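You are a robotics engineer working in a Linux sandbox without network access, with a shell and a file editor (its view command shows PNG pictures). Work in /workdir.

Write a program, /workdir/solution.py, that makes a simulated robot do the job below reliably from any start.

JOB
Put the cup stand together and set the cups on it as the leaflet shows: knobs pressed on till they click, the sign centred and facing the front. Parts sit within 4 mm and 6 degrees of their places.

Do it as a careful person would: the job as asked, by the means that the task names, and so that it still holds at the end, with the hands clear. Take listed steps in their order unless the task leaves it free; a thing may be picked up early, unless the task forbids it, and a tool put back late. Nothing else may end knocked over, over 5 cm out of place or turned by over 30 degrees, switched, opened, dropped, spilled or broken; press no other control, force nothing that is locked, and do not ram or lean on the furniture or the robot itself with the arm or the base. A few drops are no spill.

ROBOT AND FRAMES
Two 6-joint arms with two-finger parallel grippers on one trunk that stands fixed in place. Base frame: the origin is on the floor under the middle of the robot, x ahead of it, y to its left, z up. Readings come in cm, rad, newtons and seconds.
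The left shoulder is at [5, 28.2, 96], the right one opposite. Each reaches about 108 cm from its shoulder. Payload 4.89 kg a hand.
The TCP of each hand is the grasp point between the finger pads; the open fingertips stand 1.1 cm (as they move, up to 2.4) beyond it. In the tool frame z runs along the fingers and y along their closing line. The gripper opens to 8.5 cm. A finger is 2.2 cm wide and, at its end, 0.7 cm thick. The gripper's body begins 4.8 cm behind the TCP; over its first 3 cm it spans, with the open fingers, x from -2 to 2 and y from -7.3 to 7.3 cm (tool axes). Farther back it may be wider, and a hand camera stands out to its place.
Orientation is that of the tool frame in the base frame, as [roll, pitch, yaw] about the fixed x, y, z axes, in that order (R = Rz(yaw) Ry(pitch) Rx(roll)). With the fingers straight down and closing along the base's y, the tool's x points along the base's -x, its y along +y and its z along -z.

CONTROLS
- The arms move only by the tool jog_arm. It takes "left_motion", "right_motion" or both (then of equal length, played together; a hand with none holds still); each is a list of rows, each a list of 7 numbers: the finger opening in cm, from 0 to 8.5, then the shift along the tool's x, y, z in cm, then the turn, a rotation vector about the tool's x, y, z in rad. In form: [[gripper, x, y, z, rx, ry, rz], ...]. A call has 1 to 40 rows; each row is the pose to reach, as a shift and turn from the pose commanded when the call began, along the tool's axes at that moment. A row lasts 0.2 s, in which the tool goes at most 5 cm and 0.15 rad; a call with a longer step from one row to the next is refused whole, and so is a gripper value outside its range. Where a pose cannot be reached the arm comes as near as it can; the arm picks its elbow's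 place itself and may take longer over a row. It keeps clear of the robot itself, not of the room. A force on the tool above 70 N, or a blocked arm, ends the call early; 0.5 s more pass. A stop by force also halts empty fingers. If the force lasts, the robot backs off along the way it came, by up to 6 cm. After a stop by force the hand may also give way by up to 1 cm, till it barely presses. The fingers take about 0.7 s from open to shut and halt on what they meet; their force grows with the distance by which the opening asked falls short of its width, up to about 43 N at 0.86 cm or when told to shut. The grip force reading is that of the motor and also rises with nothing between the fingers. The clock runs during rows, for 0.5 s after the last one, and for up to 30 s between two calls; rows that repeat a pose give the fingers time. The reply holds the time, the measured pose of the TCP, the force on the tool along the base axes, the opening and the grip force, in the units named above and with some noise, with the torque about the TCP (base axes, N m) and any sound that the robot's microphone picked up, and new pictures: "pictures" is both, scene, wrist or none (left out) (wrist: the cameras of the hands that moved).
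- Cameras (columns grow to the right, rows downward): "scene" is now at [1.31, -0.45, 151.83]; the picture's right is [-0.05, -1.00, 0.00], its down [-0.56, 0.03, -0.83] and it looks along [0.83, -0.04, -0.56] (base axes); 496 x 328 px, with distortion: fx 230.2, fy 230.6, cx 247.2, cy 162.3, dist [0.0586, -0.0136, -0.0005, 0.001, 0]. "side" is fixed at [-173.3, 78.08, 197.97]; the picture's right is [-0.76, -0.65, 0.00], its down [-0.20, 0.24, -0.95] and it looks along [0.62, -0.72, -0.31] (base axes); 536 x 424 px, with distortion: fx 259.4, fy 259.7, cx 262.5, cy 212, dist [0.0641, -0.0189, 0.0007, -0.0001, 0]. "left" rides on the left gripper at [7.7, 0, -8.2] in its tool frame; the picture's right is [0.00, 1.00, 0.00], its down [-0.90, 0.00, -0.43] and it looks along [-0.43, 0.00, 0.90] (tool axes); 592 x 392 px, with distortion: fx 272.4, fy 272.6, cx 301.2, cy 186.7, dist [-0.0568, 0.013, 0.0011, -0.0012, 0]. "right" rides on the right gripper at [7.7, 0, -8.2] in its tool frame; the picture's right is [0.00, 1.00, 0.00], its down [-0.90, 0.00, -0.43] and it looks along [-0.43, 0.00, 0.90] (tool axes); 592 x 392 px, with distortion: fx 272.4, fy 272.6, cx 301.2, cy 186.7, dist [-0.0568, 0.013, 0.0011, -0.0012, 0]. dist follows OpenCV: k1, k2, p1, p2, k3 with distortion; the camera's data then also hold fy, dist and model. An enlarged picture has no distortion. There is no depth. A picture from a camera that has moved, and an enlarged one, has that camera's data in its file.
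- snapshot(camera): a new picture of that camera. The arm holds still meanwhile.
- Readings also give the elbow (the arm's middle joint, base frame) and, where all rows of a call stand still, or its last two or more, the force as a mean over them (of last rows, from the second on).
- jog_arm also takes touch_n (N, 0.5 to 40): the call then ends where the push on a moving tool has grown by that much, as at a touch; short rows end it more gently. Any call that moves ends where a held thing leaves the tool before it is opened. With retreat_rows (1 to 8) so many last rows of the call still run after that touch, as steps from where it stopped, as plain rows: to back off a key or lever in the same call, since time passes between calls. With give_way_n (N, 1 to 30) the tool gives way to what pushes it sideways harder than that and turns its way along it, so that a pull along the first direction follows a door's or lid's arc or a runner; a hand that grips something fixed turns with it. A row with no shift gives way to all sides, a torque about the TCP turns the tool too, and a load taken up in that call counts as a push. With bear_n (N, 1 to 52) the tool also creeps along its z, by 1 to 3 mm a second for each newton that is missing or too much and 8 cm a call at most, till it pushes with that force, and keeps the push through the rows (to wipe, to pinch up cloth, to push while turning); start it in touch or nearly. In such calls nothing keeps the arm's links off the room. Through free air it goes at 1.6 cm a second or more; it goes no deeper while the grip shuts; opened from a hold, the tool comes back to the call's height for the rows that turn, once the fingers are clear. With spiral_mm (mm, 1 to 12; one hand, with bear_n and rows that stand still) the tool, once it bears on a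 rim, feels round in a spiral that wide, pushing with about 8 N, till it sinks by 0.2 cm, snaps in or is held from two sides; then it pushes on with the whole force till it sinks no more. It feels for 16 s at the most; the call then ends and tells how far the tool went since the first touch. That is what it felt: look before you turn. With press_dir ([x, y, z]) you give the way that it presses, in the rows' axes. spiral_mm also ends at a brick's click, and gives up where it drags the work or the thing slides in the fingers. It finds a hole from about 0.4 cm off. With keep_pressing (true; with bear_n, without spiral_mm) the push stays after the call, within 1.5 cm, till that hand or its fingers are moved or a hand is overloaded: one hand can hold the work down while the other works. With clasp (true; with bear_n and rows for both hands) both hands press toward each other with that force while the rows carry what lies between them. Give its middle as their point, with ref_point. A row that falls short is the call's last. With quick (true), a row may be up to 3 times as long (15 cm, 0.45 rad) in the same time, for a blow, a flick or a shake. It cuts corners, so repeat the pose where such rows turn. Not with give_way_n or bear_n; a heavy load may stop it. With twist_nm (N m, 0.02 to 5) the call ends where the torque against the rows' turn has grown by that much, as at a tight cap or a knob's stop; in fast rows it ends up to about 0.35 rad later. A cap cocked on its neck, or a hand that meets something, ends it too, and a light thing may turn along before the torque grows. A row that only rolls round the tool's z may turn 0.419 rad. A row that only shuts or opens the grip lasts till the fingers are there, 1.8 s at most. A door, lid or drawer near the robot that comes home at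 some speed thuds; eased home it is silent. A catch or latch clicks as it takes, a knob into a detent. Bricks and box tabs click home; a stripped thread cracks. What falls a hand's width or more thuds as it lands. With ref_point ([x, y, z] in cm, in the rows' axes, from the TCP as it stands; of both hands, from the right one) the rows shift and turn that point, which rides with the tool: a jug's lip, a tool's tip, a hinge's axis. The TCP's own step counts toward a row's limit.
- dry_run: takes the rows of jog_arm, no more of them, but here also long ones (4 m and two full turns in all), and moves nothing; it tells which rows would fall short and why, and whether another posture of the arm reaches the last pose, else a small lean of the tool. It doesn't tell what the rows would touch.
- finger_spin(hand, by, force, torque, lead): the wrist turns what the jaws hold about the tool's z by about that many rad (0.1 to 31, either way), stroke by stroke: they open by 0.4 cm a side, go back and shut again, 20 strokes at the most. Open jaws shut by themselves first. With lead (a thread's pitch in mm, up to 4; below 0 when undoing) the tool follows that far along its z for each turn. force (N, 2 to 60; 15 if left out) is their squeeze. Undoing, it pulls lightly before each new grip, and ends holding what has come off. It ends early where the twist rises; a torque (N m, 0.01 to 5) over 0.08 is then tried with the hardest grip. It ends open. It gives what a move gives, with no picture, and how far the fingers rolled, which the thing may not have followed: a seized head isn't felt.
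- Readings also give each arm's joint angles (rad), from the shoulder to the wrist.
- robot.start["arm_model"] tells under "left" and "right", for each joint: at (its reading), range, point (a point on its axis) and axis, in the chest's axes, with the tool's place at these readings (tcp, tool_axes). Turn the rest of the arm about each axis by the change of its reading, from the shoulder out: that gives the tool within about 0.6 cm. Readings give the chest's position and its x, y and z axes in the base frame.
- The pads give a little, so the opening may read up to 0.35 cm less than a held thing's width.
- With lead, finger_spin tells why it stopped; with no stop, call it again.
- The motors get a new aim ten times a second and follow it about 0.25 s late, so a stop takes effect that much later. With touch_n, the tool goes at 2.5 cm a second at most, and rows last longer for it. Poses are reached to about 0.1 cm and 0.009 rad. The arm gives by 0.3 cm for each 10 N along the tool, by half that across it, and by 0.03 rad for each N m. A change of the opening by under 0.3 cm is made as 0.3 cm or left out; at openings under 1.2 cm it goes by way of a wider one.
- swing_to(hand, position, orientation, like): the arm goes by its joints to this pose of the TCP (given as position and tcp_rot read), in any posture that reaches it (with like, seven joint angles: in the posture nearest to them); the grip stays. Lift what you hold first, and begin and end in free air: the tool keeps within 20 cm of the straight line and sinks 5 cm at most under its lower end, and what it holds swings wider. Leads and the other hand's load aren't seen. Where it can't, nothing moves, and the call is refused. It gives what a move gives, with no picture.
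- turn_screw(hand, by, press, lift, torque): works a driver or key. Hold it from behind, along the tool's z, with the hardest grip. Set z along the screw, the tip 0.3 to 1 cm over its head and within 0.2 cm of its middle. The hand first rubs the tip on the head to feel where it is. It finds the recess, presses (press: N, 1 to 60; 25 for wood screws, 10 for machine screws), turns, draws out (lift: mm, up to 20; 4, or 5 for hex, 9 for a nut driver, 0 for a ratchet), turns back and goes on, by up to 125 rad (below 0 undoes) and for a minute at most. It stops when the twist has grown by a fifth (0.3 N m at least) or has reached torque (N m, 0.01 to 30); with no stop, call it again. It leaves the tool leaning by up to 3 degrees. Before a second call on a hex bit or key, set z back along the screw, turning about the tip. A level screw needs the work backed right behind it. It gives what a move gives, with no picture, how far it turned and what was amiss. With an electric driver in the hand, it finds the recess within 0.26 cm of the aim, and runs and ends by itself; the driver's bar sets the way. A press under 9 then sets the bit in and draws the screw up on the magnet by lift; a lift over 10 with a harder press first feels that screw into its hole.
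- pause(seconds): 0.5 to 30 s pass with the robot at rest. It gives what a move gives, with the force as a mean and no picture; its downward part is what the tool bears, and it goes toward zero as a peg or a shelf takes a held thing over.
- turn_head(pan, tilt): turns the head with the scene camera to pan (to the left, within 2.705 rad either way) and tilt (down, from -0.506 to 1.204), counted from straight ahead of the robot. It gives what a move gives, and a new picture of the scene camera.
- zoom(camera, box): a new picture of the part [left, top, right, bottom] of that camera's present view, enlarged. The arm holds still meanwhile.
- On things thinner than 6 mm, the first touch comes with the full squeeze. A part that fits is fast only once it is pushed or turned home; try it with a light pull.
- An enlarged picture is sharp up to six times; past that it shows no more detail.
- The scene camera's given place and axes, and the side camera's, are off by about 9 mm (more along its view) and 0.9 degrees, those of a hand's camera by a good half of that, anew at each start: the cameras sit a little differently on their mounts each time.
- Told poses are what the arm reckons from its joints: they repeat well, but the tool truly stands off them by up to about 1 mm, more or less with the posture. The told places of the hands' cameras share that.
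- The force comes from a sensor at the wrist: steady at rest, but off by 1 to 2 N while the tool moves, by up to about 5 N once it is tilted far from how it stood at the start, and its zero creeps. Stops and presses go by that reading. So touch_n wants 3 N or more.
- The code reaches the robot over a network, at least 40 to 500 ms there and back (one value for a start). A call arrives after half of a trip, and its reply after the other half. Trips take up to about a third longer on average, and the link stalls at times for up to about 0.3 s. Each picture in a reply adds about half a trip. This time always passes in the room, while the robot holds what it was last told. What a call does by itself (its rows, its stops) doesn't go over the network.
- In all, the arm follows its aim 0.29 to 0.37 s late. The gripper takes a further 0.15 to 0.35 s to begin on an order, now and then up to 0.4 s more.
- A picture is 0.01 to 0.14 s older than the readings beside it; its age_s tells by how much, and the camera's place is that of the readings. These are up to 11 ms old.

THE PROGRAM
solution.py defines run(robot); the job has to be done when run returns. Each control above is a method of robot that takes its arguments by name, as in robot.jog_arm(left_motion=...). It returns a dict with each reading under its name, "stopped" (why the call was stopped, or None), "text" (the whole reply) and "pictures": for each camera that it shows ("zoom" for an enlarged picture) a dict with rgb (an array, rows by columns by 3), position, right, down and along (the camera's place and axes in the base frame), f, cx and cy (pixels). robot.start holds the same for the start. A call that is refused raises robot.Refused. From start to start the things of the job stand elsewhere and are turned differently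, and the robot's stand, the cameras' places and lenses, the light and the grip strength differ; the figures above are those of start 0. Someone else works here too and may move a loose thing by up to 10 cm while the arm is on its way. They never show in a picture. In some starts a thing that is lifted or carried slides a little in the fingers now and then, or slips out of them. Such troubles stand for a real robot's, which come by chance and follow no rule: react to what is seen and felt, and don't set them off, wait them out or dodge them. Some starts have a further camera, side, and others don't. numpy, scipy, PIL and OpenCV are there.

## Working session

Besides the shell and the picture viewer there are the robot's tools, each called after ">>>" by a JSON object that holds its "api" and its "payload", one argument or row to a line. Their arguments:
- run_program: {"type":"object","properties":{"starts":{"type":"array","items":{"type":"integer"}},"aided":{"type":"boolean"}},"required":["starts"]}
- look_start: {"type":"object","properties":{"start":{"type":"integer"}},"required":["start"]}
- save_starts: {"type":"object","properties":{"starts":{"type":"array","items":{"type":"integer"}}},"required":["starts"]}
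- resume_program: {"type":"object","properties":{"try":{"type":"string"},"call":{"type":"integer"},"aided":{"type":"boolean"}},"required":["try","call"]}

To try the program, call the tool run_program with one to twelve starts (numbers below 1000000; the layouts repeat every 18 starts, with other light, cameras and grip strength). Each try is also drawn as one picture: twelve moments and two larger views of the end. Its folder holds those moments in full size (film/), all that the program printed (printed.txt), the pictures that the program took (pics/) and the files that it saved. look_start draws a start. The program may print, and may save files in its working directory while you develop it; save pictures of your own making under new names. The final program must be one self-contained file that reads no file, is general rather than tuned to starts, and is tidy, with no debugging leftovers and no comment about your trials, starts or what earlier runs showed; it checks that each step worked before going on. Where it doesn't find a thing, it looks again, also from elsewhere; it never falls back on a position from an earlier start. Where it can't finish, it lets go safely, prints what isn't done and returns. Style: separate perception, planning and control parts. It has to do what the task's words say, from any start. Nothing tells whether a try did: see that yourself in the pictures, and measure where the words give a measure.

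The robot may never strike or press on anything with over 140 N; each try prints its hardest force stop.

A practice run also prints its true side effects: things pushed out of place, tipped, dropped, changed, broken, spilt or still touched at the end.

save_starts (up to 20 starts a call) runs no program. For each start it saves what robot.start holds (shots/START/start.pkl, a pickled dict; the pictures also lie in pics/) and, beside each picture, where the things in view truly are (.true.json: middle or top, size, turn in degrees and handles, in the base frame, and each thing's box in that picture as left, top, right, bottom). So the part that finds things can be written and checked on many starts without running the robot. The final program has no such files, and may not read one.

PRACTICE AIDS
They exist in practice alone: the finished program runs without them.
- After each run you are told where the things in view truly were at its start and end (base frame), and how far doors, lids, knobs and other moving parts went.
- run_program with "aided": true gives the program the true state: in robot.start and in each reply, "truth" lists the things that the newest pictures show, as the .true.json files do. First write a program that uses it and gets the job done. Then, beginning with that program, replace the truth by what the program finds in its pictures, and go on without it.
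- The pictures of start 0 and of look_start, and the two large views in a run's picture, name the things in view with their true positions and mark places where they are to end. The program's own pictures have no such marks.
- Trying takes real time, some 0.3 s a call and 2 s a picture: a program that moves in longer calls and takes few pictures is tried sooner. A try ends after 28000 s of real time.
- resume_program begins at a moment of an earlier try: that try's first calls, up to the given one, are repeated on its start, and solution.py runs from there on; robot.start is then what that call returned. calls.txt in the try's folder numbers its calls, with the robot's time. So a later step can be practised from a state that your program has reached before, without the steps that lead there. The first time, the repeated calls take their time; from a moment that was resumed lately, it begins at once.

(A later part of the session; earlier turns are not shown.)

```bash
cd /workdir/dev && wc -l src/*.py wrap.py && cat src/a_geometry.py src/b_parts.py src/c_picture.py
```

```text
  306 src/a_geometry.py
  163 src/b_parts.py
   61 src/c_picture.py
  123 src/d1_fit.py
  189 src/d2_search.py
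  232 src/d3_scene.py
  130 src/e_arm.py
  257 src/f1_grips.py
   35 src/f2_views.py
   93 src/g_control.py
  335 src/h_job.py
  109 wrap.py
 2033 total
"""Puts the cup stand together and sets the cups on it.

Lengths are in cm, angles in rad, forces in N.  A pose is a 4 x 4 matrix.
The file has five parts: geometry, perception, planning, control and the job.
"""
import collections
import contextlib
import copy
import functools
import itertools
import math
from dataclasses import dataclass, field

import cv2
import numpy as np
from scipy.spatial.transform import Rotation

# =============================================================================
# GEOMETRY
# =============================================================================

UP = np.array([0.0, 0.0, 1.0])


def pose(position=(0, 0, 0), rotation=None):
    matrix = np.eye(4)
    matrix[:3, 3] = position
    if rotation is not None:
        matrix[:3, :3] = rotation
    return matrix


def turn(vector):
    """The rotation matrix of a rotation vector."""
    return cv2.Rodrigues(np.asarray(vector, float))[0]


def turn_vector(rotation):
    return Rotation.from_matrix(rotation).as_rotvec()


def twist(vector):
    """The pose of a shift and a rotation vector."""
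    return pose(vector[:3], turn(vector[3:6]))


def shift(x=0.0, y=0.0, z=0.0):
    return pose((x, y, z))


def upright(x, y, z, yaw=0.0):
    return pose((x, y, z), turn((0, 0, yaw)))


def inverse(matrix):
    return pose(-matrix[:3, :3].T @ matrix[:3, 3], matrix[:3, :3].T)


def rigid(matrix):
    """The pose without the skew that rounding leaves."""
    u, _, v = np.linalg.svd(matrix[:3, :3])
    return pose(matrix[:3, 3], u @ v)


def apply(matrix, points):
    return np.asarray(points, float) @ matrix[:3, :3].T + matrix[:3, 3]


def yaw_of(matrix):
    return math.atan2(matrix[1, 0], matrix[0, 0])


def lean_of(matrix):
    return math.acos(min(1.0, matrix[2, 2]))


def wrap(angle, period=2 * math.pi):
    return (angle + period / 2) % period - period / 2


def norm(vector):
    return float(np.linalg.norm(vector))


def unit(vectors):
    vectors = np.asarray(vectors, float)
    return vectors / np.maximum(np.linalg.norm(vectors, axis=-1, keepdims=True), 1e-9)


def apart(a, b):
    """The distance between two poses, seen from above."""
    return norm(a[:2, 3] - b[:2, 3])


@dataclass
class Solid:
    """A union of boxes: the poses of their middles and their half sizes."""
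    poses: np.ndarray
    halves: np.ndarray

    @staticmethod
    def of(*spans):
        """From the x, y and z ranges of each box."""
        spans = np.array(spans, float).reshape(-1, 3, 2)
        poses = np.tile(np.eye(4), (len(spans), 1, 1))
        poses[:, :3, 3] = spans.mean(2)
        return Solid(poses, np.abs(spans[..., 1] - spans[..., 0]) / 2)

    @staticmethod
    def round(radius, low, high):
        """An eight-sided stand-in for an upright cylinder."""
        bar = Solid.of(((-radius, radius), (-0.414 * radius, 0.414 * radius), (low, high)))
        return Solid.union(bar.moved(upright(0, 0, 0, k * math.pi / 4)) for k in range(4))

    @staticmethod
    def union(solids):
        solids = [Solid.of(), *solids]
        return Solid(np.concatenate([s.poses for s in solids]), np.concatenate([s.halves for s in solids]))

    def __add__(self, other):
        return Solid.union((self, other))

    def moved(self, matrix):
        return Solid(matrix @ self.poses, self.halves)

    def grown(self, margin):
        return Solid(self.poses, self.halves + margin)

    def corners(self):
        signs = np.array(list(itertools.product((-1, 1), repeat=3)))
        arms = np.einsum("nij,nkj->nki", self.poses[:, :3, :3], signs * self.halves[:, None])
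        return (arms + self.poses[:, None, :3, 3]).reshape(-1, 3)

    def contains(self, points):
        local = (points - self.poses[:, None, :3, 3]) @ self.poses[:, :3, :3]
        return (np.abs(local) <= self.halves[:, None]).all(-1).any(0)

    def hides(self, eye, points):
        """For each point, whether a box lies between it and the eye."""
        start = np.einsum("ni,nij->nj", eye - self.poses[:, :3, 3], self.poses[:, :3, :3])[:, None]
        ray = (points - eye) @ self.poses[:, :3, :3]
        ray = np.where(np.abs(ray) < 1e-9, 1e-9, ray)
        a, b = (-self.halves[:, None] - start) / ray, (self.halves[:, None] - start) / ray
        enter, leave = np.minimum(a, b).max(-1), np.maximum(a, b).min(-1)
        return ((enter < leave) & (enter < 1) & (leave > 0)).any(0)

    def gap(self, other, enough=5.0):
        """The clearance from another solid, below zero where they overlap."""
        def extent(solid):
            return np.einsum("nij,nj->ni", np.abs(solid.poses[:, :3, :3]), solid.halves)

        offset = other.poses[None, :, :3, 3] - self.poses[:, None, :3, 3]
        i, j = np.nonzero((np.abs(offset) - extent(self)[:, None] - extent(other)[None]).max(-1) < enough)
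        if not len(i):
            return enough
        a, b = self.poses[i, :3, :3], other.poses[j, :3, :3]
        a_rows, b_rows = a.transpose(0, 2, 1), b.transpose(0, 2, 1)
        axes = unit(np.hstack([a_rows, b_rows, np.cross(a_rows[:, :, None], b_rows[:, None]).reshape(-1, 9, 3)]))
        split = (np.abs(axes @ offset[i, j, :, None]) - np.abs(axes @ a) @ self.halves[i, :, None]
                 - np.abs(axes @ b) @ other.halves[j, :, None])[..., 0]
        split[np.linalg.norm(axes, axis=2) < 0.5] = -np.inf
        return min(enough, float(split.max(1).min()))


# An edge sample is one row: its middle, half of its extent, the normals of the
# two faces that meet there, a vector to its outer side, the tone of that side
# (1 lighter, -1 darker, 0 either) and its weight.
MID, EXTENT, FACE_A, FACE_B, OUTWARD = (slice(k, k + 3) for k in range(0, 15, 3))
TONE, WEIGHT = 15, 16


def edge(a, b, face_a, face_b, outward=None, tone=0, weight=1.0, step=0.8):
    a, b = np.array(a, float), np.array(b, float)
    length = norm(b - a)
    count = max(1, round(length / step))
    trim = min(0.12 / length, 0.2)
    rows = np.zeros((count, 17))
    rows[:, MID] = a + (trim + (np.arange(count)[:, None] + 0.5) / count * (1 - 2 * trim)) * (b - a)
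    rows[:, EXTENT] = (b - a) * (1 - 2 * trim) / count * 0.45
    rows[:, FACE_A], rows[:, FACE_B] = face_a, face_b
    rows[:, OUTWARD] = unit(np.add(face_a, face_b) if outward is None else outward)
    rows[:, TONE], rows[:, WEIGHT] = tone, weight
    return rows


def prism_edges(outline, axis, low, high, tone=0, step=0.8, bevel=0.0):
    """Edges of an anticlockwise outline that is drawn out along a coordinate axis."""
    def lift(point, height):
        return np.roll([height, *point], axis)

    rows = []
    outline = np.array(outline, float)
    ways = unit(np.roll(outline, -1, 0) - outline)
    faces = [lift((way[1], -way[0]), 0) for way in ways]
    for k, (a, b) in enumerate(zip(outline, np.roll(outline, -1, 0))):
        for height, sign in ((low, -1), (high, 1)):
            rows.append(edge(lift(a, height), lift(b, height), faces[k], lift((0, 0), sign), None, tone, 1, step))
        if ways[k - 1, 0] * ways[k, 1] > ways[k - 1, 1] * ways[k, 0]:
            rows.append(edge(lift(a, low), lift(a, high), faces[k - 1], faces[k], None, tone, 1, step))
    rows = np.vstack(rows)
    rows[:, MID] -= bevel * rows[:, OUTWARD]
    return rows


def box_edges(x, y, z, **options):
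    return prism_edges([(x[0], y[0]), (x[1], y[0]), (x[1], y[1]), (x[0], y[1])], 2, *z, **options)


def hollow_edges(x, y, z, weight=1.0, step=0.8):
    """The rim of a dark rectangular hollow in an upward face."""
    corners = np.array([(x[0], y[0], z), (x[1], y[0], z), (x[1], y[1], z), (x[0], y[1], z)], float)
    return np.vstack([edge(a, b, UP, UP, np.cross(b - a, UP), 1, weight, step)
                      for a, b in zip(corners, np.roll(corners, -1, 0))])


def ring_edges(centre, radius, wall=0, cap=1, tone=0, weight=1.0, count=20):
    """A level circle: on a flat face, or where a cap meets a wall that faces outward."""
    angles = (np.arange(count) + 0.5) * 2 * math.pi / count
    out = np.stack([np.cos(angles), np.sin(angles), 0 * angles], 1)
    rows = np.zeros((count, 17))
    rows[:, MID] = np.array(centre) + radius * out
    rows[:, EXTENT] = np.cross(UP, out) * radius * 2 / count
    rows[:, FACE_A] = cap * UP
    rows[:, FACE_B] = out if wall else cap * UP
    rows[:, OUTWARD], rows[:, TONE], rows[:, WEIGHT] = out, tone, weight
    return rows


def lathe_edges(centre, profile, eye, tone=0, weight=1.0, count=24):
    """The outline, seen from the eye, of a body turned from (radius, height) pairs; hollow stretches are left out."""
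    angles = np.arange(48) * 2 * math.pi / 48
    circle = np.stack([np.cos(angles), np.sin(angles), 0 * angles], 1)
    points = np.vstack([np.array(centre) + radius * circle + height * UP for radius, height in profile])
    along = unit(points.mean(0) - eye)
    across = unit(np.cross(along, (0.3, 0.5, 0.1)))
    frame = np.array([across, np.cross(along, across), along])
    seen = (points - eye) @ frame.T
    flat = seen[:, :2] / seen[:, 2:] * 1000
    order = cv2.convexHull(flat.astype(np.float32), returnPoints=False)[:, 0]
    order = np.append(order, order[0])
    way = np.append(0, np.cumsum(np.linalg.norm(np.diff(flat[order], axis=0), axis=1)))

    def at(offset):
        marks = (np.arange(count) + 0.5 + offset) / count * way[-1]
        return np.stack([np.interp(marks, way, points[order, k]) for k in range(3)], 1)

    rows = np.zeros((count, 17))
    rows[:, MID], rows[:, EXTENT] = at(0), (at(0.3) - at(-0.3)) / 2
    rows[:, FACE_A] = rows[:, FACE_B] = -along
    outward = unit(np.cross(rows[:, EXTENT], rows[:, MID] - eye))
    rows[:, OUTWARD] = outward * np.sign((outward * (rows[:, MID] - points.mean(0))).sum(1))[:, None]
    rows[:, TONE], rows[:, WEIGHT] = tone, weight
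    x, y, z = (rows[:, MID] - centre).T
    radii, heights = np.transpose(profile)
    return rows[np.hypot(x, y) < np.interp(z, heights, radii) + 0.04]


def moved_edges(rows, matrix):
    rows = rows.copy()
    rows[:, :TONE] = (rows[:, :TONE].reshape(-1, 3) @ matrix[:3, :3].T).reshape(-1, TONE)
    rows[:, MID] += matrix[:3, 3]
    return rows


@dataclass(eq=False)
class Shape:
    """A part's form in its own frame, whose origin is the middle of its underside."""
    name: str
    solid: Solid
    edges: np.ndarray = field(default_factory=lambda: np.zeros((0, 17)))
    lathes: list = field(default_factory=list)
    screen: Solid = None
    symmetry: int = 1

    def __post_init__(self):
        self.screen = self.screen or self.solid.grown(-0.06)
        self.corners = self.solid.corners()

    def outline(self, place, eye):
        """The edge samples that show from the eye while the part is at that place."""
        eye = apply(inverse(place), eye)
        rows = np.vstack([self.edges] + [lathe_edges(c, profile, eye, *rest) for c, profile, *rest in self.lathes])
        sight = unit(eye - rows[:, MID])
        a, b = (rows[:, FACE_A] * sight).sum(1), (rows[:, FACE_B] * sight).sum(1)
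        crease = (a > 0) & (b > 0) & ((rows[:, FACE_A] * rows[:, FACE_B]).sum(1) < 0.9)
        keep = (np.maximum(a, b) > 0) & ~(crease & (np.minimum(a, b) < 0.25))
        rows[crease, TONE] = 0
        rows[crease, WEIGHT] *= 0.3
        return moved_edges(rows[keep & ~self.screen.hides(eye, rows[:, MID])], place)


@dataclass(eq=False)
class Thing:
    shape: Shape
    pose: np.ndarray
    colour: str = ""

    @property
    def name(self):
        return f"{self.colour} {self.shape.name}".strip()

    def solid(self):
        return self.shape.solid.moved(self.pose)

    def corners(self):
        return apply(self.pose, self.shape.corners)


# ---- The kit.  In every part's frame, y points to the back of the stand. ----

STEPS = ((-6.0, 3.0), (0.0, 6.5), (6.0, 10.0))
PEG_RADIUS, PEG_HEIGHT = 0.4, 2.2
SLOT_DEPTH = 2.25


def make_base():
    size = ((-13.5, 13.5), (-11.75, 11.75), (0, 2))
    edges = [box_edges(*size, bevel=0.01)]
    for x in (-10, 10):
        edges.append(hollow_edges((x - 0.82, x + 0.82), (-10.52, 7.52), 2))
        edges.append(hollow_edges((x - 0.82, x + 0.82), (8.88, 10.52), 2, step=0.5))
    return Shape("base", Solid.of(size), np.vstack(edges))


def make_side():
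    outline = [(-9, 0), (9, 0)] + [(y + end, top) for y, top in STEPS[::-1] for end in (3, -3)]
    edges = prism_edges(outline, 0, -0.8, 0.8, bevel=0.02)
    body = Solid.of(*[((-0.8, 0.8), (y - 3, 9), (0, top)) for y, top in STEPS])
    pegs = Solid.of(*[((-0.4, 0.4), (y - 0.4, y + 0.4), (top, top + PEG_HEIGHT)) for y, top in STEPS])
    profile = [(PEG_RADIUS, 0), (PEG_RADIUS, PEG_HEIGHT - 0.1), (PEG_RADIUS - 0.1, PEG_HEIGHT)]
    lathes = [((0, y, top), profile, -1, 1.0, 14) for y, top in STEPS]
    return Shape("side", body + pegs, edges[edges[:, 2] > 1.1], lathes, body.grown(-0.06) + pegs.grown(-0.14))


def make_shelf():
    size = ((-13, 13), (-2.8, 2.8), (0, 1.2))
    edges = [box_edges(*size, tone=-1, bevel=0.02)]
    for sign in (-1, 1):
        edges.append(ring_edges((10 * sign, 0, 1.2), 0.43, tone=1, count=10))
        edges.append(ring_edges((4 * sign, 0, 1.2), 1.625, weight=0.6))
    return Shape("shelf", Solid.of(size), np.vstack(edges), symmetry=2)


def make_knob():
    profile = [(0.89, 0), (0.89, 1.6), (0.86, 1.75), (0.77, 1.88), (0.65, 1.97), (0.5, 2.0)]
    return Shape("knob", Solid.round(0.9, 0, 2), lathes=[((0, 0, 0), profile, 1)],
                 screen=Solid.round(0.7, 0.05, 1.8), symmetry=24)


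def make_post():
    outline = [(-0.8, 0), (0.8, 0), (0.8, 19), (0.28, 19), (0.28, 19 - SLOT_DEPTH),
               (-0.28, 19 - SLOT_DEPTH), (-0.28, 19), (-0.8, 19)]
    across = (-0.8, 0.8)
    solid = Solid.of((across, across, (0, 19 - SLOT_DEPTH)), (across, (-0.8, -0.28), (0, 19)),
                     (across, (0.28, 0.8), (0, 19)))
    return Shape("post", solid, prism_edges(outline, 0, *across, bevel=0.03, step=0.7), symmetry=2)


def make_sign():
    size = ((-12.5, 12.5), (-0.25, 0.25), (0, 5.5))
    return Shape("sign", Solid.of(size), box_edges(*size, bevel=0.01))


def make_cup():
    profile = [(1.48, 0), (1.48, 0.35), (2.2, 1.3), (2.5, 3.0), (2.48, 3.1), (2.38, 3.2)]
    near_lip = ring_edges((0, 0, 3.17), 2.21, wall=1, cap=0, count=30)
    return Shape("cup", Solid.round(2.5, 0, 3.2), near_lip, [((0, 0, 0), profile, 0, 1.0, 48)],
                 Solid.round(1.75, 1.0, 2.6), symmetry=24)


def make_block(name, size):
    return Shape(name, Solid.of(size), box_edges(*size))


BASE, SIDE, SHELF, KNOB, POST, SIGN, CUP = (
    make_base(), make_side(), make_shelf(), make_knob(), make_post(), make_sign(), make_cup())
RACK = make_block("rack", ((-5.2, 5.2), (-16, 10), (0, 2.5)))
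HOLDER = make_block("sign holder", ((-13.5, 13.5), (-1.8, 1.8), (0, 1.8)))
LEAFLET_FOOT = make_block("leaflet", ((-21.5, 21.5), (-2, 2), (0, 0.4)))
LEAFLET = Shape("leaflet", Solid.of(((-21, 21), (0, 4), (0, 30))).moved(pose((0, -2, 0), turn((-0.4, 0, 0)))))

# What comes packed in the rack and in the holder, and where.
PACKED = {
    RACK: [(SIDE, shift(x, 0, 1.5)) for x in (-2.8, 2.8)] + [(POST, shift(x, -13, 0.5)) for x in (-2.8, 2.8)],
    HOLDER: [(SIGN, shift(0, 0, 0.6))],
}


@dataclass(eq=False)
class Seat:
    """Where the leaflet puts a part, in the frame of the base, and how deep it goes in."""
    shape: Shape
    pose: np.ndarray
    depth: float
    colour: str = ""
    part: Thing = None

    @property
    def name(self):
        return f"{self.colour} {self.shape.name}".strip()


def leaflet_steps():
    """The steps of the leaflet, each a list of seats."""
    shelves = [shift(0, y - 1.5, 1.2 + top) for y, top in STEPS]
    steps = [
        [Seat(SIDE, shift(x, -1.5, 1.2), 0.8) for x in (-10, 10)],
        [Seat(SHELF, shelf, PEG_HEIGHT) for shelf in shelves],
        [Seat(KNOB, shelf @ shift(x, 0, 1.2), 1.0) for shelf in shelves[::-1] for x in (-10, 10)],
        [Seat(POST, shift(x, 9.7, 0.4), 1.6) for x in (-10, 10)],
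        [Seat(SIGN, shift(0, 9.7, 19.4 - SLOT_DEPTH), SLOT_DEPTH)],
    ]
    for colour, shelf in zip(("red", "white", "green"), shelves[::-1]):
        steps.append([Seat(CUP, shelf @ shift(x, 0, 0.8), 0.4, colour) for x in (-4, 4)])
    return steps


# ---- The robot ----

SHOULDERS = {"left": np.array([6.0, 42.0, 96.0]), "right": np.array([6.0, -42.0, 96.0])}
UPPER_ARM, FOREARM, WRIST_OFFSET, WRIST_LINK, HAND_LENGTH = 42.5, 39.2, 13.4, 10.0, 24.2
ROLL_LIMIT = 2.95
WIDE = 8.5
FINGERS_DOWN = np.diag([-1.0, 1.0, -1.0])
CAMERA = pose((7.68, 0, -8.13), np.array([[0, -0.9032, -0.4293], [1, 0, 0], [0, -0.4293, 0.9032]]))


def fingertip(opening):
    """How far the fingers reach beyond the TCP."""
    return math.sqrt(5.7 ** 2 - (opening / 2 - 0.63) ** 2) - 3.3


def fingers(opening):
    half, tip = opening / 2, fingertip(opening)
    knuckle = max(half + 3.3, 5.2)
    spans = [((-2, 2), (-3.8, 3.8), (-8, -4.8))]
    for sign in (-1, 1):
        spans += [((-1.1, 1.1), (sign * half, sign * (half + 0.75)), (tip - 0.7, tip)),
                  ((-1.1, 1.1), (sign * half, sign * (half + 1.3)), (tip - 4, tip - 0.7)),
                  ((-1.4, 1.4), (sign * half, sign * (1.1 * half + 2.9)), (tip - 5.8, tip - 3.9)),
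                  ((-2, 2), (sign * min(half, 3), sign * knuckle), (tip - 8, tip - 5.8)),
                  ((-2, 2), (sign * min(half, 3), sign * 7), (-8.5, tip - 8))]
    return Solid.of(*spans)


def pad_edges(opening):
    """The edges of the finger pads that the hand's own camera sees."""
    half, tip = opening / 2, fingertip(opening)
    x, y, z = np.eye(3)
    rows = np.vstack([
        edge((1.08, half + 0.17, tip - 3.5), (1.08, half + 0.17, tip - 0.4), x, x, -y, -1, step=0.4),
        edge((1.08, half + 0.72, tip - 3.5), (1.08, half + 0.72, tip - 0.4), x, x, y, step=0.4),
        edge((1.08, half + 0.15, tip - 0.28), (1.08, half + 0.75, tip - 0.28), x, x, z, step=0.15),
        edge((1.08, half + 0.15, tip - 3.71), (1.08, half + 0.75, tip - 3.71), x, x, -z, -1, step=0.15),
        edge((-1.05, half, tip - 3.4), (-1.05, half, tip - 0.7), x, x, -x, 1, step=0.4)])
    return np.vstack([rows, moved_edges(rows, np.diag([1, -1, 1, 1]))])


HAND_BODY = Solid.of(((-3.8, 3.8), (-3.8, 3.8), (-24, -8)), ((-5.6, -3.3), (-2, 2), (-12.5, -8.2)),
                     ((6.5, 10.1), (-1.9, 1.9), (-11.4, -7.6)), ((3.7, 7), (-0.6, 0.6), (-13, -10)))


def gripper(opening):
    return fingers(opening) + HAND_BODY


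def hand_pose(position, yaw=0.0, tilt=0.0):
    """Fingers down, then swung by the tilt away from the camera's side, then turned by the yaw."""
    return pose(position, turn((0, 0, yaw)) @ FINGERS_DOWN @ turn((0, -tilt, 0)))


# =============================================================================
# PERCEPTION
# =============================================================================


class Picture:
    """A picture, with the hand whose camera took it and the fingers that hide a part of it."""

    def __init__(self, data, hand):
        self.data, self.hand = data, hand
        self.screen = fingers(hand.opening).grown(0.3).moved(hand.pose)
        self.pads = moved_edges(pad_edges(hand.opening), hand.pose)
        self.rgb = np.asarray(data["rgb"], np.float32)
        self.size = np.array(self.rgb.shape[1::-1])
        self.told = rigid(pose(data["position"], np.array([data["right"], data["down"], data["along"]]).T))
        self.smooth = cv2.GaussianBlur(self.rgb, (0, 0), 0.7) * (100 / max(self.rgb.mean(), 40))

    @property
    def pose(self):
        return self.told @ self.hand.mount

    def pixels(self, points, camera=None):
        return project(self.data, self.pose if camera is None else camera, points)

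    def shows(self, points):
        pixels = self.pixels(points)
        inside = (pixels > 1).all(1) & (pixels < self.size - 2).all(1)
        return inside & ~self.screen.hides(self.pose[:3, 3], points)

    def mask(self, solid):
        """The pixels that a solid in front of the camera covers."""
        mask = np.zeros(self.rgb.shape[:2], np.uint8)
        for corners in solid.corners().reshape(-1, 8, 3):
            if ((corners - self.pose[:3, 3]) @ self.pose[:3, 2]).min() > 0:
                cv2.fillConvexPoly(mask, cv2.convexHull(np.round(self.pixels(corners)).astype(np.int32)), 1)
        return mask > 0


def project(lens, camera, points):
    local = (points - camera[:3, 3]) @ camera[:3, :3]
    x, y = np.clip(local[:, :2] / np.maximum(local[:, 2:], 0.01), -2, 2).T
    if "dist" in lens:
        k1, k2, p1, p2, _ = lens["dist"]
        r2 = x * x + y * y
        gain = 1 + k1 * r2 + k2 * r2 * r2
        x, y = x * gain + 2 * p1 * x * y + p2 * (r2 + 2 * x * x), y * gain + p1 * (r2 + 2 * y * y) + 2 * p2 * x * y
    return np.stack([lens["f"] * x + lens["cx"], lens.get("fy", lens["f"]) * y + lens["cy"]], 1)


def zoom_box(lens, camera, points, margin=14):
    """The part of the view that holds the points, or None if that is about all of it."""
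    size = np.array(lens["rgb"].shape[1::-1])
    pixels = np.clip(project(lens, camera, points), 0, size)
    low, high = pixels.min(0) - margin, pixels.max(0) + margin
    share = max(*(high - low) / size, 0.2)
    if share > 0.85:
        return None
    corner = np.clip((low + high - share * size) / 2, 0, size - share * size)
    return [int(v) for v in (*corner, *(corner + share * size))]
```

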